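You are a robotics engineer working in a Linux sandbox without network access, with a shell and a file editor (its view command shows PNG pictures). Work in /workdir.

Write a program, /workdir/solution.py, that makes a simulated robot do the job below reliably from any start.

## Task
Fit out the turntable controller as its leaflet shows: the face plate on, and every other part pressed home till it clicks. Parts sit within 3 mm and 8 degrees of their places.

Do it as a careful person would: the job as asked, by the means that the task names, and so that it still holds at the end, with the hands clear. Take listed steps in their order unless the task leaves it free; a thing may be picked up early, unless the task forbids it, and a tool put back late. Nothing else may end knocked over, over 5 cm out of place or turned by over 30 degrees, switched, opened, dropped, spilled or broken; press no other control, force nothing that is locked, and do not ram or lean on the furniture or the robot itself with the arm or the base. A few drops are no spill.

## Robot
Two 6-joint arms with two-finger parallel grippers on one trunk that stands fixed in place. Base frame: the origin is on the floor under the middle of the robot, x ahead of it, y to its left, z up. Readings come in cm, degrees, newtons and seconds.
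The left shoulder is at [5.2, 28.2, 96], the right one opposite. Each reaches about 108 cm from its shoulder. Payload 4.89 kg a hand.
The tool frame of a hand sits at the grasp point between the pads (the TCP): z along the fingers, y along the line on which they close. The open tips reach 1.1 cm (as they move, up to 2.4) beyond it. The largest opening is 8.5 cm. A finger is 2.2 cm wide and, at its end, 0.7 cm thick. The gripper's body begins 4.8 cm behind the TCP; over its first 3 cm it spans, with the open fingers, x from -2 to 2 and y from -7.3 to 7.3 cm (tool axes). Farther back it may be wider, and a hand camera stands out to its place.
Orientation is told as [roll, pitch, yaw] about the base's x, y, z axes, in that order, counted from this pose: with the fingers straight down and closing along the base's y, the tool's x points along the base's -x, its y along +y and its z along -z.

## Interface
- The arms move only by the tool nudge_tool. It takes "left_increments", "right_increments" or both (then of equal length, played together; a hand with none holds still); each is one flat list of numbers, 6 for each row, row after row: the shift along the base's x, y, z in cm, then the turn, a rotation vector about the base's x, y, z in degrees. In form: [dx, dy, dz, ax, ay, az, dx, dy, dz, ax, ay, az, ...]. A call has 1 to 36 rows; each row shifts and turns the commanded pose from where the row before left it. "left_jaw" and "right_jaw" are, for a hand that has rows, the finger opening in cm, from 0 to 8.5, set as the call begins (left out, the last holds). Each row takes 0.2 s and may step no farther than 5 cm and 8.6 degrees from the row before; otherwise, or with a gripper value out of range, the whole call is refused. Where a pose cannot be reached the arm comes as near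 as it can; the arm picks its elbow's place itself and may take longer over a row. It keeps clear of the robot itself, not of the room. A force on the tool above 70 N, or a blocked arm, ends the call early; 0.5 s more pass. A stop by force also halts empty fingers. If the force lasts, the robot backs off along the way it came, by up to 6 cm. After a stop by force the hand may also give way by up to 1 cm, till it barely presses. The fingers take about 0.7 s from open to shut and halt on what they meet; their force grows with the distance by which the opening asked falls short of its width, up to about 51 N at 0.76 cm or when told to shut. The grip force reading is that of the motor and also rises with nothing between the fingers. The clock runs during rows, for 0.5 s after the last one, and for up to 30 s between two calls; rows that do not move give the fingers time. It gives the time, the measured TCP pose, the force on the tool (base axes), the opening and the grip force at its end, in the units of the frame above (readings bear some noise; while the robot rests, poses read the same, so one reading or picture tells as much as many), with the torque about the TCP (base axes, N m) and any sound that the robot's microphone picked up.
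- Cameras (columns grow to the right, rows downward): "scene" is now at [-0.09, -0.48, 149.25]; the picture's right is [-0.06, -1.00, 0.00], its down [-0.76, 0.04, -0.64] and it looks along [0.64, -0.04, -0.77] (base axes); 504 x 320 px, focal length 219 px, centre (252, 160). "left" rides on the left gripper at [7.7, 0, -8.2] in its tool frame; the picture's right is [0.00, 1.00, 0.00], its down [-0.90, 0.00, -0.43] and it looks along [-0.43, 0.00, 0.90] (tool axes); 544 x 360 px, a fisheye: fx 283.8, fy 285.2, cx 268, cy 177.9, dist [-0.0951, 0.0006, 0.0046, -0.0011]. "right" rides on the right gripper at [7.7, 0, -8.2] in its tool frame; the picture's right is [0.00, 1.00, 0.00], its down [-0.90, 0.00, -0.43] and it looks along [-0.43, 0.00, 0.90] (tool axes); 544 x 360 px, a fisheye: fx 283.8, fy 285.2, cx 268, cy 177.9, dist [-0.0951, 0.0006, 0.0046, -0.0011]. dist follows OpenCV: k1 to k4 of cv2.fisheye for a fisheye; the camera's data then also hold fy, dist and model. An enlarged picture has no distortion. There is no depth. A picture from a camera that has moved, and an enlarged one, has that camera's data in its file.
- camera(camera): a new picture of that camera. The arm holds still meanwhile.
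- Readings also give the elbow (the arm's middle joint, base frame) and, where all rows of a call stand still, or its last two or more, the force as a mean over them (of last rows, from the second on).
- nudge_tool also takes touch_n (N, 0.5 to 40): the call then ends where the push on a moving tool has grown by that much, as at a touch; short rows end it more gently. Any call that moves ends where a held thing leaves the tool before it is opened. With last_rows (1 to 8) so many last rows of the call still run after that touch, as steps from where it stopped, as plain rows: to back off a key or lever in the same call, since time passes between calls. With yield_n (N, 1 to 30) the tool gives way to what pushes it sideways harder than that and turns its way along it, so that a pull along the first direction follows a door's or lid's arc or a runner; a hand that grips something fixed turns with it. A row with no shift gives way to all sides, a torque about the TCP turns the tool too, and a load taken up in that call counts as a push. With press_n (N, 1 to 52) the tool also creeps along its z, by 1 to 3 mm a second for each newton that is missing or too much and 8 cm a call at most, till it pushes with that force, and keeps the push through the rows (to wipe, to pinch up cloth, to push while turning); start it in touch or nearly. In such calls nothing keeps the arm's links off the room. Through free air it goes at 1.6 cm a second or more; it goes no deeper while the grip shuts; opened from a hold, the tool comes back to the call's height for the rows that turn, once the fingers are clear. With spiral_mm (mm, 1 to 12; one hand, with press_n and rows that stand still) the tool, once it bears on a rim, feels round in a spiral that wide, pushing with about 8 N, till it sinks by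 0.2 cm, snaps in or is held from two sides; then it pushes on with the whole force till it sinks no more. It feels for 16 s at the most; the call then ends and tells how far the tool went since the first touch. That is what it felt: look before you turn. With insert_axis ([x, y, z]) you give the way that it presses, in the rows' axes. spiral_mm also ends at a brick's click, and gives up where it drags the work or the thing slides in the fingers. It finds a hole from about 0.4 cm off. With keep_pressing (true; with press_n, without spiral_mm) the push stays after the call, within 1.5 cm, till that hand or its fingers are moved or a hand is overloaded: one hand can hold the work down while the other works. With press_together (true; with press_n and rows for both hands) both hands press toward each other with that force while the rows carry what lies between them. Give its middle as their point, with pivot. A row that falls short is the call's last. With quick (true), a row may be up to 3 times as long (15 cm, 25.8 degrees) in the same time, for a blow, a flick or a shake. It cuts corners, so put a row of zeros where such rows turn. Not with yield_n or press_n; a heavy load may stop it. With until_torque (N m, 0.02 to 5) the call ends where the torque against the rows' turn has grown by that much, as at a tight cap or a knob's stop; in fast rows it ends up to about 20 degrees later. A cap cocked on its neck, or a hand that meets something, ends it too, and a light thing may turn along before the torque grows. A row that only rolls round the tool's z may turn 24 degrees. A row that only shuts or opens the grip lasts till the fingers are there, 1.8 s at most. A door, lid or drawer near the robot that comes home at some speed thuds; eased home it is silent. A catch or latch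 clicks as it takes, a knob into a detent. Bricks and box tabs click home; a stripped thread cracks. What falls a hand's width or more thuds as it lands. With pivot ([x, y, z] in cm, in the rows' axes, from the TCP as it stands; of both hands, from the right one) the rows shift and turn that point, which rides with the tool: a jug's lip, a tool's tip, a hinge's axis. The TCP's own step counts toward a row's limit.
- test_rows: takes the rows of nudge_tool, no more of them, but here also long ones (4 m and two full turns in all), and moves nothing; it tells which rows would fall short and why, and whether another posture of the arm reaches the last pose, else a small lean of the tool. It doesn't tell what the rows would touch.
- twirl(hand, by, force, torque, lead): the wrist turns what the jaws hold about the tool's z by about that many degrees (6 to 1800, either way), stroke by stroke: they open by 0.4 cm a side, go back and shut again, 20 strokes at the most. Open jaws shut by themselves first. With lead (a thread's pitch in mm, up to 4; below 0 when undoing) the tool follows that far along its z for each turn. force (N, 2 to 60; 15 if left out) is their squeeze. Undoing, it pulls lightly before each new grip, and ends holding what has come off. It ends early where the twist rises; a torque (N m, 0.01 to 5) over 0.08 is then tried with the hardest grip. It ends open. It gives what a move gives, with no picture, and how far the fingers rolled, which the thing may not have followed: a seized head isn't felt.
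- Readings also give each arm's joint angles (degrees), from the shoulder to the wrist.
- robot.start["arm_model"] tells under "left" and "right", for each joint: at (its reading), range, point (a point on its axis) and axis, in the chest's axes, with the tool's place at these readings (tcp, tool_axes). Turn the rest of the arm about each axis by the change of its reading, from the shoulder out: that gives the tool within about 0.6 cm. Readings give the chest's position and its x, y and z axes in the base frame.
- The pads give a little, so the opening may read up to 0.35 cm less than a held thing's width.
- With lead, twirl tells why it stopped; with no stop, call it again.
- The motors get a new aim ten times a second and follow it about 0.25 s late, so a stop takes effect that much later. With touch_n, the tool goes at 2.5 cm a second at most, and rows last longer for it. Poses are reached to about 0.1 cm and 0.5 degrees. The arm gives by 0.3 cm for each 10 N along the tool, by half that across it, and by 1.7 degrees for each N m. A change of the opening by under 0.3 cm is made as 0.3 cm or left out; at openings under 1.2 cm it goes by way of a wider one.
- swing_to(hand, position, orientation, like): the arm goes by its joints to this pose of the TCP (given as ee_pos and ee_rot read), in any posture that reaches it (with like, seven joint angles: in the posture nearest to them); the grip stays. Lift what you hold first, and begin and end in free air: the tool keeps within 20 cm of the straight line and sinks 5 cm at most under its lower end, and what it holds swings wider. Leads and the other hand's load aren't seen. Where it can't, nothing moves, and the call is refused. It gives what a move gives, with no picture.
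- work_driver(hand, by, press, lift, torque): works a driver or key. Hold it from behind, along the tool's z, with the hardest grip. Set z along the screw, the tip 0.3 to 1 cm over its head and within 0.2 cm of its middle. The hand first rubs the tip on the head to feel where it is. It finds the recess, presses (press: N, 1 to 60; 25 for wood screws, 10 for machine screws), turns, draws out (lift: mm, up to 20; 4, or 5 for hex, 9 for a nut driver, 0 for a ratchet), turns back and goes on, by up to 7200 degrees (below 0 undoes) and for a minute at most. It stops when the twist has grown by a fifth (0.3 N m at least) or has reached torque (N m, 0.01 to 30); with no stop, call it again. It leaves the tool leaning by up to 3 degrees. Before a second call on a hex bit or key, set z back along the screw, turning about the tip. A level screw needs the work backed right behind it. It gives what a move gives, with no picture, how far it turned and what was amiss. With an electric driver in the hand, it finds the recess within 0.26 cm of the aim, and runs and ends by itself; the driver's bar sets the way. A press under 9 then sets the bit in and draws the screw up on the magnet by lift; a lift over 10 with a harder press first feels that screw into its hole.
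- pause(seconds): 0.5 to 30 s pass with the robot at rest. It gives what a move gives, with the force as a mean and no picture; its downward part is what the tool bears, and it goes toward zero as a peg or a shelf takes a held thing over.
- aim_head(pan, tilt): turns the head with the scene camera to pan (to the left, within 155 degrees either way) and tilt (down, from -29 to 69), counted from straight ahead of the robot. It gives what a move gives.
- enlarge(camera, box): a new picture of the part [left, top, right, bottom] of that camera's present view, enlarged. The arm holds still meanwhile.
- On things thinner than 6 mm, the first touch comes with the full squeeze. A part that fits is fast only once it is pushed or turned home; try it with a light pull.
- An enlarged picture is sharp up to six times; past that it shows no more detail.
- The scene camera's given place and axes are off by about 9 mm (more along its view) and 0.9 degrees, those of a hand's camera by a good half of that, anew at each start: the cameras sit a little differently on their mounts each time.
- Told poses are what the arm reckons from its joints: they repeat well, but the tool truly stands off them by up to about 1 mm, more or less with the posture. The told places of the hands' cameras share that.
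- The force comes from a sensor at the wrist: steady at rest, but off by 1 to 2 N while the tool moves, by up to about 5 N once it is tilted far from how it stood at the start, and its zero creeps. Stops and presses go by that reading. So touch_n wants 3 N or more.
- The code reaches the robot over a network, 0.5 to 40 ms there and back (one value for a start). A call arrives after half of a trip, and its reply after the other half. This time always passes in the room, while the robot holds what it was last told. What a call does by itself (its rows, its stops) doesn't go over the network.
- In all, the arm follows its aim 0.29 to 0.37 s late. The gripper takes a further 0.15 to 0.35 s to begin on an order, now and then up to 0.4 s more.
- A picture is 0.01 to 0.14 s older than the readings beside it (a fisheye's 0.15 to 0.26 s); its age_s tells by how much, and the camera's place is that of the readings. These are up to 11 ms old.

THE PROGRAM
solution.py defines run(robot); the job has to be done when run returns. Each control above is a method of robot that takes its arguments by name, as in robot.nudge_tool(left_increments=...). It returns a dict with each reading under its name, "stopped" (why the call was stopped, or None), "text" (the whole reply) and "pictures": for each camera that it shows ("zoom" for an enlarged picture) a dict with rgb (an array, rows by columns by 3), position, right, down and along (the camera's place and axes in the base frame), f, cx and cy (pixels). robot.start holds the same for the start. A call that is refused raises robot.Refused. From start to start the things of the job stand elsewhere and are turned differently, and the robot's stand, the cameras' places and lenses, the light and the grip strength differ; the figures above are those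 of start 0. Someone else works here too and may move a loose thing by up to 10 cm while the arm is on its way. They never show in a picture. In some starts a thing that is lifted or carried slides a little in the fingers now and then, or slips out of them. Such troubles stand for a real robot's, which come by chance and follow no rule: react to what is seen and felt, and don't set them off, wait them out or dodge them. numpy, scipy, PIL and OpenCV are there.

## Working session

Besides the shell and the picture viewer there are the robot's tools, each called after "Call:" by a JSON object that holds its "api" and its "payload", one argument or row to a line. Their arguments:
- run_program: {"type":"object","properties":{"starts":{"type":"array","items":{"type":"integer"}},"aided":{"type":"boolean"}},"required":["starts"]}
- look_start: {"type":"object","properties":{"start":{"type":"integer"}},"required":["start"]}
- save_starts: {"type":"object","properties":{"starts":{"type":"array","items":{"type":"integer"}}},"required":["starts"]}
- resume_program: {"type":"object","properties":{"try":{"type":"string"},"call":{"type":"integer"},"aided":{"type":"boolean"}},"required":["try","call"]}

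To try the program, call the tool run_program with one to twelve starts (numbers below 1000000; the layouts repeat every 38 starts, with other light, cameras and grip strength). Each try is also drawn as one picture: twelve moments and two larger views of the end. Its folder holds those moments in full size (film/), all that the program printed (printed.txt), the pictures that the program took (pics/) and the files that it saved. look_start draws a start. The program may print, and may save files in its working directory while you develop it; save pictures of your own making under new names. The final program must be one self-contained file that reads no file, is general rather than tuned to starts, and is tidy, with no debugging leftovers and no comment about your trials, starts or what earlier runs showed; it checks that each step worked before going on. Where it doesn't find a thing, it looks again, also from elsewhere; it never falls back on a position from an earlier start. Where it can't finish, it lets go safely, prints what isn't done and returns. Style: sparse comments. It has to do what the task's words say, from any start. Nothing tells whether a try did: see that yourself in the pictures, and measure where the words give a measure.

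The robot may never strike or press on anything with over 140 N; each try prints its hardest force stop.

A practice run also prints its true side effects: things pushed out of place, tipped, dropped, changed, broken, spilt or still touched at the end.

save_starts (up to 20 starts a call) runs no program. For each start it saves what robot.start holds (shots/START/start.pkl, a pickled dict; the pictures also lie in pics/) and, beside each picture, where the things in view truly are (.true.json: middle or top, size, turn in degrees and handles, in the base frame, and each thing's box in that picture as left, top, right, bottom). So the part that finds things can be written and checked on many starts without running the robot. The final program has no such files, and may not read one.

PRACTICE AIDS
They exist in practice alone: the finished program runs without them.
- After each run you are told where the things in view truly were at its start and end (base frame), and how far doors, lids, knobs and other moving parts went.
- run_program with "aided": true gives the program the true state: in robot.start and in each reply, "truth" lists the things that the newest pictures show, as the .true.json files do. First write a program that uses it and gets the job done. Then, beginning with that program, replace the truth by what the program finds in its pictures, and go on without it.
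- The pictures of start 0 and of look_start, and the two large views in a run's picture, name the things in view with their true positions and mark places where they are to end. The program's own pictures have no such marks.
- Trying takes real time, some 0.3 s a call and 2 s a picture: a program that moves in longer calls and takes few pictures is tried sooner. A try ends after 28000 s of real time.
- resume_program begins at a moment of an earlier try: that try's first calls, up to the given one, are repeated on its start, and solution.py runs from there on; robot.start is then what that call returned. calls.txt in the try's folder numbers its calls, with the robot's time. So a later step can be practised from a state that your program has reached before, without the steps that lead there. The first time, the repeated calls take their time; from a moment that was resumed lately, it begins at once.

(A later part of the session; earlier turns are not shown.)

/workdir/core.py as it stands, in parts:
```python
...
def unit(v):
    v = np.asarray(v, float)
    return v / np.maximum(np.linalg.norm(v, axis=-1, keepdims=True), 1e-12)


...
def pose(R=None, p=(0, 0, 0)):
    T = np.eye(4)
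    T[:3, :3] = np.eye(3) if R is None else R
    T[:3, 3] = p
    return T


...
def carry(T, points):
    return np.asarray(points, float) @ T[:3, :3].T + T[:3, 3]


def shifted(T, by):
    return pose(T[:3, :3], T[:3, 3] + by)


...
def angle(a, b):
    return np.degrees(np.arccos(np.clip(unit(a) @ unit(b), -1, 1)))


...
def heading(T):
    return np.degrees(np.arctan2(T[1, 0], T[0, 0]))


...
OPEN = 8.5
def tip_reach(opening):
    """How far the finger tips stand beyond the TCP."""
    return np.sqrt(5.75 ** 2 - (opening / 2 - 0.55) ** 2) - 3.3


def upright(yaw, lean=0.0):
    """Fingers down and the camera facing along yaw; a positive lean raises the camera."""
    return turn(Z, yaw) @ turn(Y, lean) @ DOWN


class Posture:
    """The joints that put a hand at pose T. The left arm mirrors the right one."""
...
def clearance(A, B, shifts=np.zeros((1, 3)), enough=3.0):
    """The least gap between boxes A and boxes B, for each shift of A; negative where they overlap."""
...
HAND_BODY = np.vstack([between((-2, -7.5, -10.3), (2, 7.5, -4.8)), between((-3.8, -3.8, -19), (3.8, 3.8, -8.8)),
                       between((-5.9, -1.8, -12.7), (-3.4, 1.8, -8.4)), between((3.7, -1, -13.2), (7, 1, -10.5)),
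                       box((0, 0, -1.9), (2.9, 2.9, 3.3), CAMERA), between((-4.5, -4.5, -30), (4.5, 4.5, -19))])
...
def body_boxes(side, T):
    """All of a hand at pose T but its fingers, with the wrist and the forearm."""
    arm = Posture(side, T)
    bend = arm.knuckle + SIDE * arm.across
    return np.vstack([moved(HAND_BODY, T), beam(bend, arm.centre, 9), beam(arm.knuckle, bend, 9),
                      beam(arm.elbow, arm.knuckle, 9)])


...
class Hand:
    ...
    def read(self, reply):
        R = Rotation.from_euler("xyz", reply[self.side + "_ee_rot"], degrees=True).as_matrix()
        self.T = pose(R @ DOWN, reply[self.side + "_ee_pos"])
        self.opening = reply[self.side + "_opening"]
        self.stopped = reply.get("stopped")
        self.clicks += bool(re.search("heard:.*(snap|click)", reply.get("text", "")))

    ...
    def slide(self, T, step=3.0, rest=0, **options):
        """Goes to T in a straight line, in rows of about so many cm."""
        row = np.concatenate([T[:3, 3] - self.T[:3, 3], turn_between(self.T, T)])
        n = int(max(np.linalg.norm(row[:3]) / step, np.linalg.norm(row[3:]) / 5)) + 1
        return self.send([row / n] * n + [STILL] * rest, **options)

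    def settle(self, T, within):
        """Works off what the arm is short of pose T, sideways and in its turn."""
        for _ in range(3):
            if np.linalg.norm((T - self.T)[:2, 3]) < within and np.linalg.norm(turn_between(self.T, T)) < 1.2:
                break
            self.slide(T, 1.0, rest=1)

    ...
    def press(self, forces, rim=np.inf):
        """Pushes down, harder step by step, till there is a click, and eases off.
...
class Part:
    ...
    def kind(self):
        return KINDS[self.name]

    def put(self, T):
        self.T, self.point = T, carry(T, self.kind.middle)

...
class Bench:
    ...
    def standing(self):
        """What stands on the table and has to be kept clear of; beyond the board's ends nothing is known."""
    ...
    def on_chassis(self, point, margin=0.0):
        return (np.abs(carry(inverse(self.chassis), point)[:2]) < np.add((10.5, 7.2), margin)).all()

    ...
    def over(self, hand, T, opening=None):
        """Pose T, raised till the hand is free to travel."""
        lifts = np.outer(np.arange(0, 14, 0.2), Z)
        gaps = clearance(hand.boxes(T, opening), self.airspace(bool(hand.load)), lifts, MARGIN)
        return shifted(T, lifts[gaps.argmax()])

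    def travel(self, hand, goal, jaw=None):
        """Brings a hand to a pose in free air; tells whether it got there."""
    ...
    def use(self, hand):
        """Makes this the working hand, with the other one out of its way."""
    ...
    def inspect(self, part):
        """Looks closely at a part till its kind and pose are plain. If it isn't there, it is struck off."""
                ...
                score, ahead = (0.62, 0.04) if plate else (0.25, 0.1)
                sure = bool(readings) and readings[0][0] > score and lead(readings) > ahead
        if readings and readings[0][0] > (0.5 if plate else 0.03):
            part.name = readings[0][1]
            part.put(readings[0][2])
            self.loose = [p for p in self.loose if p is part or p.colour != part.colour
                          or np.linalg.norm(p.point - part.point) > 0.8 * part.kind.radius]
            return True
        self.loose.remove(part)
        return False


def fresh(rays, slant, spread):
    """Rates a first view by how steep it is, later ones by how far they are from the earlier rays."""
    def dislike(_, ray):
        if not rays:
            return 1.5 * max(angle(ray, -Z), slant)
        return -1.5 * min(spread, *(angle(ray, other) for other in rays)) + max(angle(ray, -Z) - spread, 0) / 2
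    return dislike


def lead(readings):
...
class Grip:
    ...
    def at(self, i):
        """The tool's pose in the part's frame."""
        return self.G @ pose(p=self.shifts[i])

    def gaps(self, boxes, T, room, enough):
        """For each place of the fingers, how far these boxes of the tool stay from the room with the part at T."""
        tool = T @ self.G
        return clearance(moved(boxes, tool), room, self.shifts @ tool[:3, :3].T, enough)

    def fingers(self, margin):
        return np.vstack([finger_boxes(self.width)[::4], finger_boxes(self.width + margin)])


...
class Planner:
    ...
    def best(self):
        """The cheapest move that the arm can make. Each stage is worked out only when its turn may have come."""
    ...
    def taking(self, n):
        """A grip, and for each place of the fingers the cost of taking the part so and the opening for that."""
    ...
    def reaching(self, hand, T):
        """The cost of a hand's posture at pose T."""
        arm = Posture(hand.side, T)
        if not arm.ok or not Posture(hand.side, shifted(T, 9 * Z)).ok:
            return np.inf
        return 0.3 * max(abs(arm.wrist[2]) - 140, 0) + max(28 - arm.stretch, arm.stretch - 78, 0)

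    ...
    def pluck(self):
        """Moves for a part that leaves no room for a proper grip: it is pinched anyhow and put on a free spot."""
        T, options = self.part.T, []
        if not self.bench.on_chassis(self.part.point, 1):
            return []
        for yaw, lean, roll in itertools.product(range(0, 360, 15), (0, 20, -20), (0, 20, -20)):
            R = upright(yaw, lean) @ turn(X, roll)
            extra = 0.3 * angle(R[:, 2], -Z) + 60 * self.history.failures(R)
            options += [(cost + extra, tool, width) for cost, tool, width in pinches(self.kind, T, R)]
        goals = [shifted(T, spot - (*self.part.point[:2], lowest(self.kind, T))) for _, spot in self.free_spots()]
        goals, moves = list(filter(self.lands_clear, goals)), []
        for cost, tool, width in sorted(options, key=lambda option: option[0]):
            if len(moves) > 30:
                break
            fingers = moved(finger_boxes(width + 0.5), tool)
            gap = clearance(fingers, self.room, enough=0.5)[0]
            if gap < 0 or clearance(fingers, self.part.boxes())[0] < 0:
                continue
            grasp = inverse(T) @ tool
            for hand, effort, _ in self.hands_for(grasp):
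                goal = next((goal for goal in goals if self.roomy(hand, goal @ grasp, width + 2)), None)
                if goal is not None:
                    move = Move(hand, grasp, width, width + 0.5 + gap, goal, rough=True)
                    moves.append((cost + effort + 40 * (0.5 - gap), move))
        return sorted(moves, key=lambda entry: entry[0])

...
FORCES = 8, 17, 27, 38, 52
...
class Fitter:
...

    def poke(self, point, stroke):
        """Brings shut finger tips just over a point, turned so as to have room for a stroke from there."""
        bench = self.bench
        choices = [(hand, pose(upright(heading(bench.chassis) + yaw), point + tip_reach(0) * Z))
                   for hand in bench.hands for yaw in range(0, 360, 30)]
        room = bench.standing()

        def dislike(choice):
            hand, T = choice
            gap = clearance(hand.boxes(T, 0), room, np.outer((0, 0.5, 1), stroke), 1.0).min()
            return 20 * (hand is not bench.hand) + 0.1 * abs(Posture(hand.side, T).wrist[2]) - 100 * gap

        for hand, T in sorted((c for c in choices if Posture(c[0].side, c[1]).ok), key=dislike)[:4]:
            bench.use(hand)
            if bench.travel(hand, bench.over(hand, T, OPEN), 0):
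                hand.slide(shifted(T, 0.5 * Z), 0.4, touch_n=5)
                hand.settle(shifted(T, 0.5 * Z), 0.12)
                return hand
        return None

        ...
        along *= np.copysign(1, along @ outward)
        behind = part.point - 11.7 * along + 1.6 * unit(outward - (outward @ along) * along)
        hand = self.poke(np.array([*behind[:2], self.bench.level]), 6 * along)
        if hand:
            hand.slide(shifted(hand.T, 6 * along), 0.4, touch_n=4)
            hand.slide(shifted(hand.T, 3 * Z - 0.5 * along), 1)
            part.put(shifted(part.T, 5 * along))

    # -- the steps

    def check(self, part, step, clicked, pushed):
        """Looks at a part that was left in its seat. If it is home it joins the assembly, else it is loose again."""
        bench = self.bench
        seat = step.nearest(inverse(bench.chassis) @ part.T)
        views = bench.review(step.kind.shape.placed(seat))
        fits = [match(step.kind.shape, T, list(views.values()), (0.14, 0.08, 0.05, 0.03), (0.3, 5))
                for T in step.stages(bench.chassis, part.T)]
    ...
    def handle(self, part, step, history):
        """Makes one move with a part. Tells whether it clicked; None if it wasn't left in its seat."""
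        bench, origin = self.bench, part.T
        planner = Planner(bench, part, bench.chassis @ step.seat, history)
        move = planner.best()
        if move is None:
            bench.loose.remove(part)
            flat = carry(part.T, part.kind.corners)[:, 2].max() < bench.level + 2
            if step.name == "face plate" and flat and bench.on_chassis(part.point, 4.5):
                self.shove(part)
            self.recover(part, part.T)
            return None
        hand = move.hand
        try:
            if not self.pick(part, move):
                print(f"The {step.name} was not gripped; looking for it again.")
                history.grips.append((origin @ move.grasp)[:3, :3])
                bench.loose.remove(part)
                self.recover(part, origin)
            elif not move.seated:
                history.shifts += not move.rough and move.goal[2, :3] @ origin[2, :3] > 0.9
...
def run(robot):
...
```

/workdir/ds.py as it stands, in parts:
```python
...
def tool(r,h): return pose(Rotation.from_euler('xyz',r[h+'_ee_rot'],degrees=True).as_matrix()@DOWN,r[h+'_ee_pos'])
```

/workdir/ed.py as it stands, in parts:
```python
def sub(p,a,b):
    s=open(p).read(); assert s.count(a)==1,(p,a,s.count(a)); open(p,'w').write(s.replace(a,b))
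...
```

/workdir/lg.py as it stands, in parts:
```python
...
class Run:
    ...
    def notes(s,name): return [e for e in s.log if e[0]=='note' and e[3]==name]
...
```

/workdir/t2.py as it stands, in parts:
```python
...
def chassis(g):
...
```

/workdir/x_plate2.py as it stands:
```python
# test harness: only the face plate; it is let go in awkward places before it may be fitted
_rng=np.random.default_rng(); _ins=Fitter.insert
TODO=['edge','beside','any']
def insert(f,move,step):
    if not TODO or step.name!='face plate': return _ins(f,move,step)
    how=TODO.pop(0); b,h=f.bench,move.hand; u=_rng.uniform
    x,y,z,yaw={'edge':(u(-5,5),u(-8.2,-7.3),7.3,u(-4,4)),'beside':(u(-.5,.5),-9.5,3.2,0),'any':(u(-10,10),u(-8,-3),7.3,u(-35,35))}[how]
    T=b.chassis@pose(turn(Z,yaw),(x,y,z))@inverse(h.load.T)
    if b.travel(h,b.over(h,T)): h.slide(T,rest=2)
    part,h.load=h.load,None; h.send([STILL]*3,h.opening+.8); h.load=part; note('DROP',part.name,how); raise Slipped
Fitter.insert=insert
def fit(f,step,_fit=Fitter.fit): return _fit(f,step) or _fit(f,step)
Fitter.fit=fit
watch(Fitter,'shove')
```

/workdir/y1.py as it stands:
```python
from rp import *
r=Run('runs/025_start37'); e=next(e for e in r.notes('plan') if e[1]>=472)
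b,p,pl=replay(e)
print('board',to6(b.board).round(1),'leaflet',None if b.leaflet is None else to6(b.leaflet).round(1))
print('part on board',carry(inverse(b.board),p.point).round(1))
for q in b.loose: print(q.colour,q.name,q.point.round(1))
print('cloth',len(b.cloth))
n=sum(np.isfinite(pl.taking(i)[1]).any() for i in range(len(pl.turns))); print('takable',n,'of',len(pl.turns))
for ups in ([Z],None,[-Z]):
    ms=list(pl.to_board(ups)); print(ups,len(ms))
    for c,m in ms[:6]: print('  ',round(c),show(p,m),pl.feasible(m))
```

```bash
cd /workdir && cat >> y1.py <<'E'
print(p.kind.size,p.kind.grip)
for n,(R,w,al) in enumerate(pl.turns):
    g,c,gape=pl.taking(n); tool=p.T@g.G
    ok=[h.side[0]+'%.0f/%.0f'%(Posture(h.side,tool).stretch,Posture(h.side,tool).wrist[2]) for h in b.hands if Posture(h.side,tool).ok]
    if not ok: continue
    i=c.argmin() if len(c) else None
    info=''
    if len(c):
        info=[g.gaps(HAND_BODY,p.T,pl.room,2).max().round(2),g.gaps(HAND_BODY,p.T,pl.clutter,1).max().round(2),g.gaps(g.fingers(.8),p.T,pl.room,.5).max().round(2),g.gaps(g.fingers(.8),p.T,pl.clutter,.6).max().round(2)]
        if np.isfinite(c[i]):
            t=p.T@g.at(i); info+=[(h.side,pl.reaching(h,t),clearance(body_boxes(h.side,t),pl.room)[0].round(2)) for h in b.hands]
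    print(n,R[:,1].round(1),'lean %.0f'%angle(tool[:3,2],-Z),ok,len(c),c.min().round() if len(c) else None,info)
E
python3 y1.py | tail -40
```

```text
red None [81.1 -6.8 75.4]
black knob [ 79.6 -13.7  75.6]
black knob [89.2  5.1 75.7]
blue timer [95.9  1.  75.5]
black None [59.3 13.6 75.4]
black None [34.7 14.  75.4]
black None [30.5 16.2 75.4]
black None [78.  35.6 75.4]
black None [27.  22.7 75.4]
black None [95.3  3.4 75.4]
black None [28.8 21.1 75.4]
black None [57.  -7.9 75.4]
cloth 27
takable 6 of 68
[array([0., 0., 1.])] 0
None 0
[array([-0., -0., -1.])] 0
[4.6 1.5 3. ] (0.85, 3.0)
12 [1. 0. 0.] lean 30 ['l80/116'] 506 33.0 [np.float64(2.0), np.float64(1.0), np.float64(0.5), np.float64(0.25), ('right', inf, np.float64(2.45)), ('left', np.float64(2.3234022684897155), np.float64(-0.83))]
13 [1. 0. 0.] lean 38 ['l79/116'] 507 37.0 [np.float64(2.0), np.float64(1.0), np.float64(0.5), np.float64(0.22), ('right', inf, np.float64(1.93)), ('left', np.float64(1.094082316277266), np.float64(-2.8))]
14 [1. 0. 0.] lean 45 ['l78/117'] 510 40.0 [np.float64(1.8), np.float64(1.0), np.float64(0.5), np.float64(0.22), ('right', inf, np.float64(1.49)), ('left', np.float64(0.27725998953981446), np.float64(-4.87))]
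15 [1. 0. 0.] lean 53 ['l77/118'] 511 inf [np.float64(-0.24), np.float64(1.0), np.float64(0.5), np.float64(0.22)]
16 [1. 0. 0.] lean 60 ['l77/121'] 514 inf [np.float64(-2.65), np.float64(1.0), np.float64(0.5), np.float64(0.22)]
17 [-1. -0. -0.] lean 60 ['l77/-59'] 514 inf [np.float64(-2.65), np.float64(1.0), np.float64(0.5), np.float64(0.22)]
18 [-1. -0. -0.] lean 53 ['l77/-62'] 511 inf [np.float64(-0.24), np.float64(1.0), np.float64(0.5), np.float64(0.22)]
19 [-1. -0. -0.] lean 45 ['l78/-63'] 510 52.0 [np.float64(0.85), np.float64(1.0), np.float64(0.5), np.float64(0.22), ('right', inf, np.float64(0.83)), ('left', np.float64(0.5875201799650824), np.float64(-4.69))]
20 [-1. -0. -0.] lean 38 ['l79/-64'] 507 38.0 [np.float64(1.96), np.float64(1.0), np.float64(0.5), np.float64(0.22), ('right', inf, np.float64(1.56)), ('left', np.float64(1.188048158231112), np.float64(-2.74))]
21 [-1. -0. -0.] lean 30 ['l80/-64'] 506 33.0 [np.float64(2.0), np.float64(1.0), np.float64(0.5), np.float64(0.25), ('right', inf, np.float64(2.45)), ('left', np.float64(2.3234022684897155), np.float64(-0.83))]
34 [0. 0. 1.] lean 60 ['r73/3', 'l76/22'] 375 inf [np.float64(-1.42), np.float64(1.0), np.float64(0.5), np.float64(-1.4)]
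35 [0. 0. 1.] lean 53 ['r73/3', 'l76/25'] 390 inf [np.float64(0.24), np.float64(1.0), np.float64(0.47), np.float64(-1.44)]
36 [0. 0. 1.] lean 45 ['r74/4', 'l76/28'] 393 inf [np.float64(1.9), np.float64(1.0), np.float64(0.45), np.float64(-1.54)]
37 [0. 0. 1.] lean 38 ['r75/4', 'l77/30'] 428 inf [np.float64(2.0), np.float64(1.0), np.float64(0.49), np.float64(-1.57)]
38 [0. 0. 1.] lean 30 ['r77/4', 'l79/31'] 452 inf [np.float64(2.0), np.float64(1.0), np.float64(0.5), np.float64(-1.65)]
39 [0. 0. 1.] lean 23 ['r79/4', 'l80/31'] 453 inf [np.float64(2.0), np.int64(1), np.float64(0.5), np.float64(-1.67)]
62 [-0. -0. -1.] lean 23 ['l80/-149'] 453 inf [np.float64(2.0), np.int64(1), np.float64(0.5), np.float64(-1.67)]
63 [-0. -0. -1.] lean 30 ['l79/-149'] 452 inf [np.float64(2.0), np.float64(1.0), np.float64(0.5), np.float64(-1.65)]
64 [-0. -0. -1.] lean 38 ['l77/-150'] 428 inf [np.float64(2.0), np.float64(1.0), np.float64(0.49), np.float64(-1.57)]
65 [-0. -0. -1.] lean 45 ['l76/-152'] 393 inf [np.float64(2.0), np.float64(1.0), np.float64(0.45), np.float64(-1.54)]
66 [-0. -0. -1.] lean 53 ['l76/-155'] 390 inf [np.float64(2.0), np.float64(1.0), np.float64(0.47), np.float64(-1.44)]
67 [-0. -0. -1.] lean 60 ['l76/-158'] 375 inf [np.float64(1.69), np.float64(1.0), np.float64(0.5), np.float64(-1.4)]
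```

```bash
cd /workdir && python3 tr.py runs/025_start18 | cut -c1-210 | sed -n '/PLAN face/,$p' | head -90
```

```text
510 PLAN face plate at [51.6  3.6 74.8] tilt 0 ('right', 'lean 0/0', 'w 4.0', 'gape 5.7', 'seat', array([71.8, -8.2, 78.1])) cpu 0.1
524 811 r3 jaw=4.8 [ 70.22 -11.18  84.75] [  0.  -0. 135.] F [-0. -0.  1.] w 4.84 heard: thud, thud
524 NOTE DROP face plate edge
544 SEARCH face plate False
574 MAP 9 []
526 574 recover None
574 580 inspect white [ 68.  -14.5  75.7] True
581 PLAN face plate at [ 67.6 -14.   76.3] tilt 180 ('right', 'lean 30/60', 'w 4.0', 'gape 5.7', 'board 90', array([54. , -2.6, 84.5])) cpu 0.4
600 PLAN face plate at [53.9 -2.7 84.5] tilt 90 ('right', 'lean 60/30', 'w 4.0', 'gape 5.7', 'board 0', array([56.8,  3.7, 74.9])) cpu 0.3
605 605 confirm False
600 605 pick False
614 614 fallen_at None
614 SEARCH face plate False
644 MAP 8 []
605 644 recover None
644 650 inspect white [52.5  7.  75.7] True
651 PLAN face plate at [52.3  9.  76.3] tilt 180 ('right', 'lean 30/60', 'w 4.0', 'gape 5.7', 'board 90', array([52.7,  7.3, 84.5])) cpu 0.5
670 PLAN face plate at [52.7  7.3 84.5] tilt 90 ('right', 'lean 52/38', 'w 4.0', 'gape 5.7', 'board 0', array([59.7,  9.3, 74.9])) cpu 0.4
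691 PLAN face plate at [59.7  9.3 74.9] tilt 0 ('right', 'lean 0/0', 'w 4.0', 'gape 5.7', 'seat', array([71.8, -8.3, 78.1])) cpu 0.3
706 NOTE DROP face plate beside
727 SEARCH face plate True
708 727 recover None
727 PLAN face plate at [ 68.1 -11.4  74.8] tilt 0 None cpu 0.8
727 732 shove None
751 SEARCH face plate True
732 751 recover None
751 PLAN face plate at [ 67.9 -11.3  74.8] tilt 0 None cpu 0.7
751 756 shove None
775 SEARCH face plate True
756 775 recover None
776 PLAN face plate at [65.  -7.8 74.8] tilt 0 ('right', 'lean 0/0', 'w 4.0', 'gape 5.7', 'board 0', array([49.7,  2.4, 74.9])) cpu 0.6
795 PLAN face plate at [49.7  2.5 74.9] tilt 0 ('right', 'lean 0/0', 'w 4.0', 'gape 5.7', 'seat', array([71.8, -8.2, 78.1])) cpu 0.1
810 NOTE DROP face plate any
830 SEARCH face plate True
812 830 recover None
830 PLAN face plate at [69.5 -9.6 76.3] tilt 50 None cpu 1.4
849 SEARCH face plate True
830 849 recover None
849 PLAN face plate at [69.5 -9.6 76.3] tilt 49 None cpu 1.2
868 SEARCH face plate False
868 874 inspect white [ 69.1 -10.1  75.7] True
849 874 recover None
874 PLAN face plate at [69.4 -9.6 76.4] tilt 50 None cpu 1.1
892 SEARCH face plate False
892 898 inspect white [ 69.1 -10.   75.7] True
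874 898 recover None
898 PLAN face plate at [69.5 -9.6 76.4] tilt 49 None cpu 1.1
916 SEARCH face plate True
898 916 recover None
916 PLAN face plate at [69.5 -9.6 76.3] tilt 49 None cpu 1.1
935 SEARCH face plate True
916 935 recover None
935 PLAN face plate at [69.5 -9.6 76.3] tilt 49 None cpu 1.1
954 SEARCH face plate True
935 954 recover None
954 PLAN face plate at [69.5 -9.6 76.3] tilt 49 None cpu 1.2
973 SEARCH face plate True
954 973 recover None
973 PLAN face plate at [69.5 -9.6 76.3] tilt 49 None cpu 1.0
992 SEARCH face plate True
973 992 recover None
992 PLAN face plate at [69.5 -9.6 76.3] tilt 49 None cpu 1.4
1011 SEARCH face plate True
992 1011 recover None
1011 PLAN face plate at [69.5 -9.6 76.3] tilt 49 None cpu 1.2
1030 SEARCH face plate True
1011 1030 recover None
1030 PLAN face plate at [69.5 -9.6 76.3] tilt 49 None cpu 1.2
1048 SEARCH face plate False
1048 1054 inspect white [ 69.1 -10.   75.7] True
1030 1054 recover None
1054 PLAN face plate at [69.5 -9.6 76.4] tilt 50 None cpu 1.2
1072 SEARCH face plate False
1072 1078 inspect white [ 69.1 -10.   75.7] True
1054 1078 recover None
1078 PLAN face plate at [69.5 -9.6 76.4] tilt 50 None cpu 1.3
1096 SEARCH face plate False
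1096 1102 inspect white [ 69.1 -10.   75.7] True
1078 1102 recover None
1102 PLAN face plate at [69.5 -9.7 76.3] tilt 48 None cpu 1.7
1120 SEARCH face plate True
1102 1120 recover None
1120 PLAN face plate at [69.5 -9.6 76.3] tilt 49 None cpu 1.3
1139 SEARCH face plate True
1120 1139 recover None
1139 PLAN face plate at [69.5 -9.6 76.3] tilt 49 None cpu 1.4
1158 SEARCH face plate False
1158 1164 inspect white [ 69.1 -10.1  75.7] True
1139 1164 recover None
1164 PLAN face plate at [69.5 -9.6 76.4] tilt 50 None cpu 1.2
```

```bash
cd /workdir && python3 tr.py runs/025_start25 | cut -c1-210 | sed -n '/PLAN face/,$p' | head -50
```

```text
565 PLAN face plate at [53.6  1.3 74.9] tilt 0 ('left', 'lean 0/0', 'w 4.0', 'gape 5.7', 'seat', array([66. , -0. , 78.2])) cpu 0.2
579 NOTE DROP face plate edge
599 SEARCH face plate True
581 599 recover None
600 PLAN face plate at [62.  -5.2 77.3] tilt 174 ('left', 'lean 43/52', 'w 4.0', 'gape 5.7', 'board 90', array([51.6, 11.6, 84.5])) cpu 0.5
619 PLAN face plate at [51.6 11.6 84.5] tilt 90 ('left', 'lean 60/30', 'w 4.0', 'gape 5.7', 'board 0', array([55.1, 16. , 74.9])) cpu 0.4
639 PLAN face plate at [55.2 16.  74.9] tilt 0 ('left', 'lean 0/0', 'w 4.0', 'gape 5.7', 'seat', array([66. , -0.1, 78.2])) cpu 0.3
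654 NOTE DROP face plate beside
675 SEARCH face plate True
656 675 recover None
675 PLAN face plate at [62.2 -3.4 75.8] tilt 8 None cpu 0.9
694 SEARCH face plate True
675 694 recover None
694 PLAN face plate at [62.2 -3.4 75.8] tilt 8 None cpu 1.1
713 SEARCH face plate True
694 713 recover None
713 PLAN face plate at [62.2 -3.4 75.8] tilt 8 None cpu 0.8
732 SEARCH face plate True
713 732 recover None
732 PLAN face plate at [62.2 -3.4 75.8] tilt 8 None cpu 0.7
751 SEARCH face plate True
732 751 recover None
751 PLAN face plate at [62.2 -3.4 75.8] tilt 8 None cpu 0.7
770 SEARCH face plate True
751 770 recover None
770 PLAN face plate at [62.2 -3.4 75.8] tilt 8 None cpu 0.6
789 SEARCH face plate True
770 789 recover None
789 PLAN face plate at [62.2 -3.4 75.8] tilt 8 None cpu 0.7
808 SEARCH face plate True
789 808 recover None
808 PLAN face plate at [62.2 -3.4 75.8] tilt 8 None cpu 1.1
827 SEARCH face plate True
808 827 recover None
827 PLAN face plate at [62.2 -3.4 75.8] tilt 8 None cpu 0.8
846 SEARCH face plate True
827 846 recover None
846 PLAN face plate at [62.2 -3.4 75.8] tilt 8 None cpu 1.1
865 SEARCH face plate True
846 865 recover None
865 PLAN face plate at [62.2 -3.4 75.8] tilt 8 None cpu 0.7
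884 SEARCH face plate True
865 884 recover None
884 PLAN face plate at [62.2 -3.4 75.8] tilt 8 None cpu 0.7
903 SEARCH face plate True
884 903 recover None
903 PLAN face plate at [62.2 -3.4 75.8] tilt 8 None cpu 0.8
922 SEARCH face plate True
903 922 recover None
922 PLAN face plate at [62.2 -3.4 75.8] tilt 8 None cpu 0.8
```

```bash
cd /workdir && python3 tr.py runs/025_start18 727 758 | cut -c1-230 | grep -v "^7[3-4][0-9] [0-9]* r" | head -40; cat lg.py | head -50; grep -n "face plate" -A14 src/d_models.py | head -50
```

```text
727   read face plate sc 0.64 lead 0.00 tilt 0 [ 68.06 -11.45  75.55]
727   read face plate sc 0.78 lead 0.18 tilt 0 [ 68.06 -11.45  75.55]
727 SEARCH face plate True
708 727 recover None
727 PLAN face plate at [ 68.1 -11.4  74.8] tilt 0 None cpu 0.8
729 1168 r27 jaw=0.0 [ 74.88 -21.05  85.4 ] [ 0. -0. 14.] F [ 0. -0.  0.] w 0.0
727 732 shove None
742   match assembly [ 0.   -0.    0.   -0.09 -0.01  0.01] 0.74
742 742 fallen_at 
750 1201 r15 jaw=8.5 [76.94 -9.98 93.02] [   0.  -24. -150.] F [-0. -1.  2.] w 8.53
751   read face plate sc 0.66 lead 0.00 tilt 0 [ 67.94 -11.29  75.58]
751   read face plate sc 0.78 lead 0.17 tilt 0 [ 67.94 -11.29  75.57]
751 SEARCH face plate True
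751 PLAN face plate at [ 67.9 -11.3  74.8] tilt 0 None cpu 0.7
753 1215 r27 jaw=0.0 [ 74.76 -20.97  85.43] [-0. -0. 14.] F [ 0. -0.  0.] w 0.0
754 1219 r19 touch_n=5 [ 74.79 -21.03  78.38] [ 0.  0. 14.] F [-0. -1.  1.] w 0.0 the force on the tool changed by a
755 1223 r15 touch_n=4 [ 70.77 -16.64  78.45] [ 0.  0. 14.] F [ 0. -1.  0.] w 0.0
756 1225 r4  [ 71.04 -17.04  81.41] [ 0.  0. 14.] F [-0. -0.  1.] w 0.0
751 756 shove None
757 1226 r2  [ 71.13 -17.04  86.64] [ 0.  0. 14.] F [ 0. -0.  1.] w 0.0
from dev import *
import glob,os,sys
NM={'fuse carrier':'fuse carrier','timer module':'timer','fluted knob':'knob','red lamp lens':'lens','orange relay':'relay','short terminal plug':'short plug','long terminal plug':'long plug','round capacitor':'capacitor','face plate':'face plate'}
class Run:
    def __init__(s,d):
        s.d=d if os.path.exists(d) else sorted(glob.glob(f'runs/*_start{d}'))[-1]; s.log,s.truth=pickle.load(open(s.d+'/log.pkl','rb'))
        fs=sorted((f for f in glob.glob(s.d+'/pics/*.png') if not os.path.basename(f).startswith('000')),key=lambda f:int(os.path.basename(f).split('_')[0]))
        ns=[int(l.split()[0]) for l in open(s.d+'/calls.txt') if l.split()[3] in('camera','enlarge')]
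        if len(ns)!=len(fs): print('pics',len(fs),'calls',len(ns))
        s.pics=dict(zip(ns,fs))
    def view(s,p):
        v=View(loadpic(s.pics[p['n']]),np.eye(4),p['blockers'],p['cast']); v.T=p['T']; v.n=p['n']; return v
    def calls(s,name): return [e for e in s.log if e[0]=='call' and e[3]==name]
    def notes(s,name): return [e for e in s.log if e[0]=='note' and e[3]==name]
    def near(s,p): return min((t for t in s.truth if t['name'] in NM),key=lambda t:np.linalg.norm(np.array(t['centre'])-p))
    def G(s,n): return next((pose(turn(Z,t['yaw']),(*t['centre'][:2],t['foot_top_z'][0])) for t in s.truth if t['name']==n),None)
    def im(s,n): return cv2.imread(s.pics[n])
def survey_report(r,full=False):
    print('==',r.d)
    for e in r.calls('calibration'): print(' calib n',e[1],'t',e[2],to6(e[5][0]).round(2),'misfit %.3f'%e[5][2])
    for e in r.notes('map')[:1]:
        for n,T in zip(('blue work board','controller chassis','controller leaflet'),e[4:7]):
            if r.G(n) is not None: print(' ',n[-7:],T is not None and to6(inverse(r.G(n))@T)[[0,1,2,5]].round(2),end='')
        print(' cloth',len(e[7]))
    last=None; got=[]
    for e in r.log:
        if e[0]=='move' and e[10]: print('  stop',e[1],e[3],e[10],e[6])
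        if e[0]=='call' and e[3] in('read_part','read_plate'): last=e
        if e[0]=='call' and e[3]=='inspect':
            p=e[4][1]; t=r.near(p['point']); dist=np.linalg.norm(p['point']-t['centre']); R=last and last[5]
            if e[5] and R:
                sc,n,T=R[0]; k=KINDS[n]; off=carry(T,k.middle)-t['centre']; got.append(t); nv=len(last[4][1 if last[3]=='read_part' else 0])
                bad=n!=NM[t['name']] or np.abs(off).max()>.25 or abs(angle(T[:3,2],Z)-t['tilt'])>4 or lead(R)<.1 and n!='face plate' or sc<.25
                if full or bad or nv>2: print(f"  n{e[1]} {t['name'][:12]:12} {n:12} views {nv} sc {sc:.2f} lead {lead(R):.2f} tilt {angle(T[:3,2],Z):.0f}/{t['tilt']}",off.round(2),'BAD' if bad else '')
            else: print(f"  n{e[6]}-{e[1]} dropped {p['colour']}",p['point'].round(1),t['name'],'%.1f'%dist,R and '%.2f'%R[0][0])
            last=None
    for t in r.truth:
        if t['name'] in NM and not any(np.linalg.norm(np.subtract(t['centre'],g['centre']))<1 for g in got): print('  MISSED',t)
if __name__=='__main__':
    for d in sys.argv[1:]: survey_report(Run(d))
100:         "face plate": face_plate(), "knob": knob(), "lens": lens()}
```

```bash
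cd /workdir && python3 tr.py runs/025_start18 728 733 | cut -c1-330; grep -n "def face_plate" -A22 src/d_models.py; python3 - <<'E'
from lg import *
r=Run('runs/025_start18')
last=None
for e in r.notes('truth'):
    ks=sorted(tuple(np.round(t['centre'],0)) for t in e[4] if 'knob' in t['name'])
    if ks and ks!=last: print(e[1],ks); last=ks
E
```

```text
729 1168 r27 jaw=0.0 [ 74.88 -21.05  85.4 ] [ 0. -0. 14.] F [ 0. -0.  0.] w 0.0
730 1172 r19 touch_n=5 [ 74.92 -21.03  78.55] [-0.  0. 14.] F [-0.  0.  1.] w 0.0 the force on the tool changed by a
731 1174 r15 touch_n=4 [ 73.99 -20.04  78.62] [-0.  0. 14.] F [-1. -0.  1.] w 0.0 the force on the tool changed by a
732 1175 r4  [ 74.41 -20.47  81.6 ] [-0.  0. 14.] F [ 0. -0.  1.] w 0.0
727 732 shove None
733 1176 r2  [ 74.37 -20.48  86.62] [-0.  0. 14.] F [ 0. -0.  0.] w 0.0
83:def face_plate():
84-    s = Shape(0.3).frame((0, 0, 1.5), (19.2, 4), (1, 0), (0, 1)).solid_box((0, 0, 1.35), (19.2, 4, 0.3))
85-    for j in (-1, 1):
86-        s.line((-9.6, 2 * j, 0), (9.6, 2 * j, 0), j * Y, -Z).solid_box((0, 1.9 * j, 0.7), (19.2, 0.2, 1.4))
87-        s.line((9.6 * j, -1.8, 1.2), (9.6 * j, 1.8, 1.2), -Z)
88-    s.step = 0.1
89-    for (x, _), radius in zip(SHAFTS + (LAMP,), (0.48, 0.48, 0.545)):
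90-        s.ring((x, 0, 1.5), radius, (0, 1)).ring((x, 0, 1.2), radius, (0, -1))
91-    return Kind("white", s, (19.2, 4, 1.5), (0, 1.5))
92-
93-
94-KINDS = {"relay": plug_in("orange", (2.8, 2.2, 4.2), (2.4, 1.76)),
95-         "capacitor": capacitor(),
96-         "fuse carrier": plug_in("black", (2.6, 1.2, 2.4), (2.2, 0.84)),
97-         "short plug": plug_in("green", (1.72, 1.3, 2.39), (1.52, 1.0), 2),
98-         "long plug": plug_in("green", (3.22, 1.3, 2.39), (3.04, 1.0), 4),
99-         "timer": plug_in("blue", (4.6, 1.5, 3.0), (4.2, 1.1)),
100-         "face plate": face_plate(), "knob": knob(), "lens": lens()}
5 [(np.float64(72.0), np.float64(-19.0), np.float64(76.0))]
11 [(np.float64(72.0), np.float64(-19.0), np.float64(76.0)), (np.float64(95.0), np.float64(-23.0), np.float64(76.0))]
17 [(np.float64(72.0), np.float64(-19.0), np.float64(76.0))]
32 [(np.float64(72.0), np.float64(-19.0), np.float64(76.0)), (np.float64(95.0), np.float64(-23.0), np.float64(76.0))]
41 [(np.float64(72.0), np.float64(-19.0), np.float64(76.0))]
183 [(np.float64(72.0), np.float64(-19.0), np.float64(76.0)), (np.float64(95.0), np.float64(-23.0), np.float64(76.0))]
186 [(np.float64(72.0), np.float64(-19.0), np.float64(76.0))]
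224 [(np.float64(72.0), np.float64(-19.0), np.float64(76.0)), (np.float64(95.0), np.float64(-23.0), np.float64(76.0))]
227 [(np.float64(72.0), np.float64(-19.0), np.float64(76.0))]
250 [(np.float64(72.0), np.float64(-19.0), np.float64(76.0)), (np.float64(95.0), np.float64(-23.0), np.float64(76.0))]
256 [(np.float64(72.0), np.float64(-19.0), np.float64(76.0))]
299 [(np.float64(72.0), np.float64(-19.0), np.float64(76.0)), (np.float64(95.0), np.float64(-23.0), np.float64(76.0))]
312 [(np.float64(72.0), np.float64(-19.0), np.float64(76.0))]
450 [(np.float64(72.0), np.float64(-19.0), np.float64(76.0)), (np.float64(95.0), np.float64(-23.0), np.float64(76.0))]
464 [(np.float64(72.0), np.float64(-19.0), np.float64(76.0))]
484 [(np.float64(72.0), np.float64(-19.0), np.float64(76.0)), (np.float64(95.0), np.float64(-23.0), np.float64(76.0))]
497 [(np.float64(72.0), np.float64(-19.0), np.float64(76.0))]
529 [(np.float64(219.0), np.float64(-126.0), np.float64(1.0))]
532 [(np.float64(232.0), np.float64(-130.0), np.float64(1.0))]
541 [(np.float64(95.0), np.float64(-23.0), np.float64(76.0)), (np.float64(232.0), np.float64(-130.0), np.float64(1.0))]
544 [(np.float64(232.0), np.float64(-130.0), np.float64(1.0))]
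550 [(np.float64(95.0), np.float64(-23.0), np.float64(76.0)), (np.float64(232.0), np.float64(-130.0), np.float64(1.0))]
553 [(np.float64(232.0), np.float64(-130.0), np.float64(1.0))]
571 [(np.float64(95.0), np.float64(-23.0), np.float64(76.0)), (np.float64(232.0), np.float64(-130.0), np.float64(1.0))]
577 [(np.float64(232.0), np.float64(-130.0), np.float64(1.0))]
580 [(np.float64(95.0), np.float64(-23.0), np.float64(76.0)), (np.float64(232.0), np.float64(-130.0), np.float64(1.0))]
594 [(np.float64(232.0), np.float64(-130.0), np.float64(1.0))]
605 [(np.float64(95.0), np.float64(-23.0), np.float64(76.0)), (np.float64(232.0), np.float64(-130.0), np.float64(1.0))]
608 [(np.float64(232.0), np.float64(-130.0), np.float64(1.0))]
638 [(np.float64(95.0), np.float64(-23.0), np.float64(76.0)), (np.float64(232.0), np.float64(-130.0), np.float64(1.0))]
647 [(np.float64(232.0), np.float64(-130.0), np.float64(1.0))]
675 [(np.float64(95.0), np.float64(-23.0), np.float64(76.0)), (np.float64(232.0), np.float64(-130.0), np.float64(1.0))]
685 [(np.float64(232.0), np.float64(-130.0), np.float64(1.0))]
724 [(np.float64(95.0), np.float64(-23.0), np.float64(76.0)), (np.float64(232.0), np.float64(-130.0), np.float64(1.0))]
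727 [(np.float64(232.0), np.float64(-130.0), np.float64(1.0))]
748 [(np.float64(95.0), np.float64(-23.0), np.float64(76.0)), (np.float64(232.0), np.float64(-130.0), np.float64(1.0))]
751 [(np.float64(232.0), np.float64(-130.0), np.float64(1.0))]
874 [(np.float64(95.0), np.float64(-23.0), np.float64(76.0)), (np.float64(232.0), np.float64(-130.0), np.float64(1.0))]
877 [(np.float64(232.0), np.float64(-130.0), np.float64(1.0))]
898 [(np.float64(95.0), np.float64(-23.0), np.float64(76.0)), (np.float64(232.0), np.float64(-130.0), np.float64(1.0))]
901 [(np.float64(232.0), np.float64(-130.0), np.float64(1.0))]
1054 [(np.float64(95.0), np.float64(-23.0), np.float64(76.0)), (np.float64(232.0), np.float64(-130.0), np.float64(1.0))]
1057 [(np.float64(232.0), np.float64(-130.0), np.float64(1.0))]
1078 [(np.float64(95.0), np.float64(-23.0), np.float64(76.0)), (np.float64(232.0), np.float64(-130.0), np.float64(1.0))]
1081 [(np.float64(232.0), np.float64(-130.0), np.float64(1.0))]
1164 [(np.float64(95.0), np.float64(-23.0), np.float64(76.0)), (np.float64(232.0), np.float64(-130.0), np.float64(1.0))]
1167 [(np.float64(232.0), np.float64(-130.0), np.float64(1.0))]
```

```bash
cd /workdir && python3 - <<'E'
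from lg import *
import subprocess
r=Run('runs/025_start37'); ks=[k for k in sorted(r.pics) if 466<k<=472]+[k for k in sorted(r.pics) if 30<k<=38][-2:]
print(ks); subprocess.run(['python3','mont.py','2','600']+[r.pics[k] for k in ks])
E
grep -n "def sightings" -A42 src/i_find.py
```

```text
[469, 472, 35, 38]
133:def sightings(views, board, extent):
134-    """Patches that may be loose parts, as colour, place and for the plate a pose; the likeliest come first."""
135-    level, found = board[2, 3], []
136-    for view in views:
137-        scale = view.scale(view.on_level(view.centre, level))
138-        for colour in ("orange", "purple", "black", "green", "blue", "red"):
139-            for outline in blobs(colour_mask(view, colour, scale), scale, 0.6 if colour == "black" else 0.35):
140-                points = view.on_level(outline, level + 0.6)
141-                T, size = footprint(points)
142-                near = (np.abs(carry(inverse(board), T[:3, 3])[:2] - (0, 4)) < (extent, 25)).all()
143-                if near and size[1] > 0.8 and size[0] < 8 and hidden(points, view.eye, view.blockers).mean() < 0.6:
144-                    whole = view.shows(outline, 1).all()
145-                    found.append((colour, T[:3, 3], None, min(size.prod(), 3) * (1 if whole else 0.1)))
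146-        found += [("white", T[:3, 3] + 0.75 * Z, T, size[0] ** 4) for T, size in plate_guesses(view, board, level)]
147-    groups = []
148-    for entry in sorted(found, key=lambda entry: -entry[3]):
149-        if entry[0] == "black" and groups and groups[0][0][0] == "white":
150-            if (np.abs(carry(inverse(groups[0][0][2]), entry[1])[:2]) < (9, 1.8)).all():
151-                continue
152-        reach = 9 if entry[0] == "white" else 1.8
153-        group = next((g for g in groups if g[0][0] == entry[0] and np.linalg.norm(g[0][1] - entry[1]) < reach), None)
154-        groups.append([entry]) if group is None else group.append(entry)
155-    groups.sort(key=lambda group: -sum(entry[3] for entry in group))
156-    return [(g[0][0], np.average([e[1] for e in g], 0, [e[3] for e in g]), g[0][2]) for g in groups]
157-
158-
159-def plate_guesses(view, board, level):
160-    """Poses of long white patches on the board."""
161-    scale = view.scale(view.on_level(view.centre, level))
162-    inside = np.zeros(view.rgb.shape[:2], np.uint8)
163-    corners = carry(board, [(x * 30.3, y * 14.3, 0) for x, y in ((1, 1), (1, -1), (-1, -1), (-1, 1))])
164-    cv2.fillConvexPoly(inside, np.int32(view.project(corners)), 1)
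165-    for outline in blobs(colour_mask(view, "white", scale) & inside, scale, 2.0):
166-        T, size = footprint(view.on_level(outline, level + KINDS["face plate"].size[2]))
167-        if 8 < size[0] < 23 and 3 < size[1] < 6.5 and not hidden(T[None, :3, 3], view.eye, view.blockers)[0]:
168-            yield pose(T[:3, :3], (*T[:2, 3], level)), size
169-
170-
171-def plate_hops():
172-    """Turns and shifts, in the face plate's frame, that lead from a pose that half fits to the right one."""
173-    def about(axis, degrees, x=0):
174-        R, point = turn(axis, degrees), KINDS["face plate"].middle + x * X
175-        return pose(R, point - R @ point)
```

View /workdir/pics/m.png

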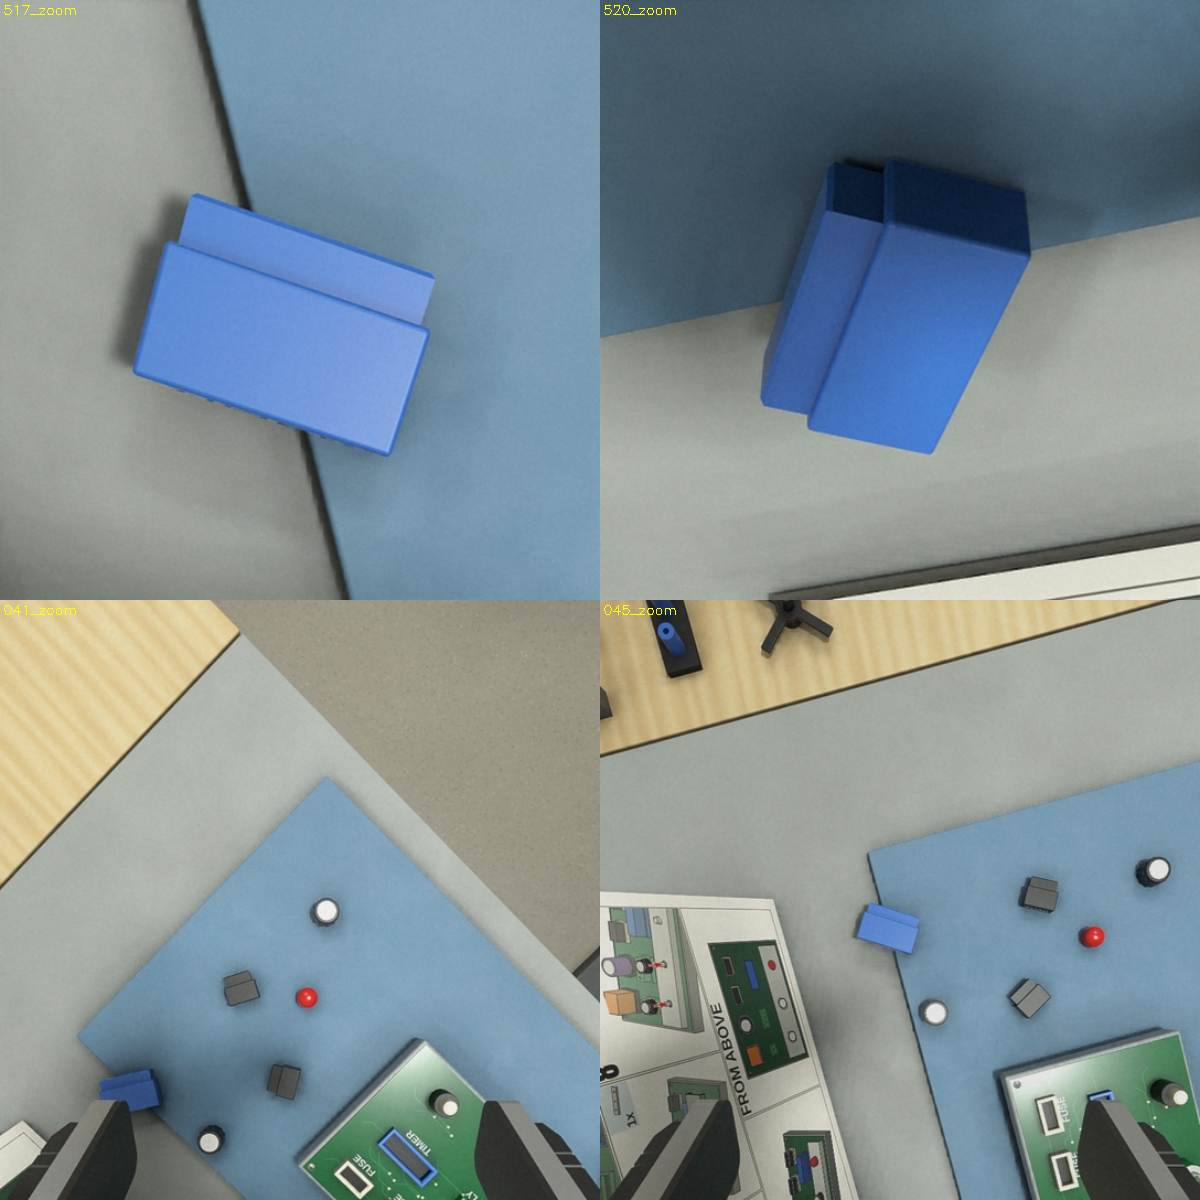

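```bash
cd /workdir && cp -r src src_v5 && python3 - <<'E'
from ed import *
sub('src/l_plan.py','''        if not self.bench.on_chassis(self.part.point, 1):
            return []
''','''        if self.part.name == "face plate" and not self.bench.on_chassis(self.part.point):
            return []
''')
sub('src/k_bench.py','''        self.loose.remove(part)
        return False


def fresh(''','''        self.loose.remove(part)
        return False

    def inspect_round(self, part):
        """Looks closely at the unread patches beside a part; tells whether there were any."""
        near = [p for p in self.loose if p.name is None and clearance(p.boxes(), part.boxes())[0] < 2.5]
        for patch in near:
            if patch in self.loose:
                self.inspect(patch)
        return bool(near)


def fresh(''')
s=open('src/m_work.py').read()
a=s.index('    def poke(self, point, stroke):'); b=s.index('    # -- the steps')
s=s[:a]+'''    def poke(self, strokes):
        """Of strokes (start, way), takes the first with room and brings shut finger tips just over its start.

        Gives the hand and the way, or None.
        """
        bench, choices = self.bench, []
        room, clutter = bench.standing(), bench.clutter()
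        for (rank, (start, way)), hand, yaw in itertools.product(enumerate(strokes), bench.hands, range(0, 360, 30)):
            T = pose(upright(heading(bench.chassis) + yaw), start + (tip_reach(0) + 0.5) * Z)
            arm, boxes = Posture(hand.side, T), hand.boxes(T, 0)
            gap = clearance(boxes, room, np.outer((0, 0.5, 1), way) - 0.5 * Z, 1.0).min()
            gap += clearance(boxes, clutter, enough=0.3)[0]
            if arm.ok:
                dislike = 8 * rank + 20 * (hand is not bench.hand) + 0.1 * abs(arm.wrist[2]) - 100 * gap
                choices.append((dislike, hand, T, way))
        for _, hand, T, way in sorted(choices, key=lambda choice: choice[0])[:4]:
            bench.use(hand)
            if bench.travel(hand, bench.over(hand, T, OPEN), 0):
                hand.slide(T, 0.4, touch_n=5)
                hand.settle(pose(T[:3, :3], (*T[:2, 3], hand.T[2, 3])), 0.12)
                return hand, way
        return None, None

    def push(self, part, step):
        """Presses a part that stands in its seat with the shut finger tips. Tells whether it clicked."""
        hand, _ = self.poke([(carry(part.T, (0 if step.snaps else 2.9, 0, part.kind.size[2])), -step.depth / 2 * Z)])
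        if hand is None:
            return False
        clicked = hand.press(FORCES if step.snaps else FORCES[:2])
        hand.slide(shifted(hand.T, 3 * Z), 1)
        return clicked

    def shove(self, part):
        """Slides a face plate that lies against the chassis along it, so that an end comes to stand out."""
        middle = np.array([*part.point[:2], self.bench.level])
        outward = middle - self.bench.chassis[:3, 3]
        along = unit(part.T[:3, 0] * (1, 1, 0))
        along *= np.copysign(1, along @ outward)
        aside = unit(outward - (outward @ along) * along)
        hand, way = self.poke([(middle - behind * way + out * aside, (behind - 5.5) * way)
                               for way in (along, -along) for behind in (11.7, 15) for out in (1.6, 0.6)])
        if hand:
            start = hand.T
            hand.slide(shifted(start, way), 0.4, touch_n=4)
            hand.slide(shifted(hand.T, 3 * Z - 0.5 * unit(way)), 1)
            part.put(shifted(part.T, 5 * unit(way)))

'''+s[b:]
s=s.replace('''            start = hand.T
            hand.slide(shifted(start, way), 0.4, touch_n=4)
''','''            hand.slide(shifted(hand.T, way), 0.4, touch_n=4)
''')
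s=s.replace('''        move = planner.best()
        if move is None:
            bench.loose.remove(part)
            flat = carry(part.T, part.kind.corners)[:, 2].max() < bench.level + 2
            if step.name == "face plate" and flat and bench.on_chassis(part.point, 4.5):
                self.shove(part)
''','''        move = planner.best()
        if (move is None or move.rough) and bench.inspect_round(part):
            return None
        if move is None:
            bench.loose.remove(part)
            beside = bench.on_chassis(part.point, 4.5) and not bench.on_chassis(part.point)
            if step.name == "face plate" and beside and abs(part.T[2, 0]) < 0.35:
                self.shove(part)
''')
open('src/m_work.py','w').write(s)
E
python3 build.py x_log.py x_job.py x_plate2.py && python3 -c "import solution" && python3 rp.py runs/025_start37:472 runs/025_start18:830 runs/025_start25:675 runs/024_start37:661 2>&1 | cut -c1-200; grep -n "def inspect_round" -B2 -A8 core.py | head -20
```

```text
runs/025_start37:472 timer left lean 20 w 5.18 gape 6.09 pluck tip [-0.29  0.    1.18] y [-0.85  0.    0.52] z [-0.18 -0.94 -0.29] goal [59.8 24.6 75.6] 2.1s
    41 left lean 20 w 5.18 gape 6.09 pluck tip [-0.29  0.    1.18] y [-0.85  0.    0.52] z [-0.18 -0.94 -0.29] goal [59.8 24.6 75.6] True
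    45 left lean 20 w 5.18 gape 6.09 pluck tip [-0.29  0.    1.18] y [ 0.85 -0.   -0.52] z [-0.18 -0.94 -0.29] goal [59.8 24.6 75.6] True
    45 left lean 20 w 5.18 gape 5.86 pluck tip [-0.34 -0.23  1.11] y [-0.85  0.    0.52] z [-0.18 -0.94 -0.29] goal [59.8 24.6 75.6] True
    47 left lean 20 w 5.18 gape 5.96 pluck tip [-0.1  -0.13  1.5 ] y [-0.85  0.    0.52] z [-0.18 -0.94 -0.29] goal [59.8 24.6 75.6] True
2.0438740253448486
runs/025_start18:830 face plate None 0.7s
1.5497207641601562e-05
runs/025_start25:675 face plate None 0.6s
1.430511474609375e-05
runs/024_start37:661 timer left lean 20 w 5.19 gape 6.03 pluck tip [-0.34 -0.2   1.12] y [-0.85  0.    0.53] z [-0.19 -0.94 -0.29] goal [58.3 23.1 75.5] 1.7s
    39 left lean 20 w 5.19 gape 6.03 pluck tip [-0.34 -0.2   1.12] y [-0.85  0.    0.53] z [-0.19 -0.94 -0.29] goal [58.3 23.1 75.5] True
    39 left lean 20 w 5.19 gape 6.19 pluck tip [-0.29  0.03  1.19] y [-0.85  0.    0.53] z [-0.19 -0.94 -0.29] goal [58.3 23.1 75.5] True
    41 left lean 20 w 5.19 gape 6.13 pluck tip [-0.09 -0.11  1.51] y [-0.85  0.    0.53] z [-0.19 -0.94 -0.29] goal [58.3 23.1 75.5] True
    42 left lean 20 w 5.19 gape 6.03 pluck tip [-0.34 -0.2   1.12] y [ 0.85 -0.   -0.53] z [-0.19 -0.94 -0.29] goal [58.3 23.1 75.5] True
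1.6642558574676514
1533-        return False
1534-
1535:    def inspect_round(self, part):
1536-        """Looks closely at the unread patches beside a part; tells whether there were any."""
1537-        near = [p for p in self.loose if p.name is None and clearance(p.boxes(), part.boxes())[0] < 2.5]
1538-        for patch in near:
1539-            if patch in self.loose:
1540-                self.inspect(patch)
1541-        return bool(near)
1542-
1543-
```

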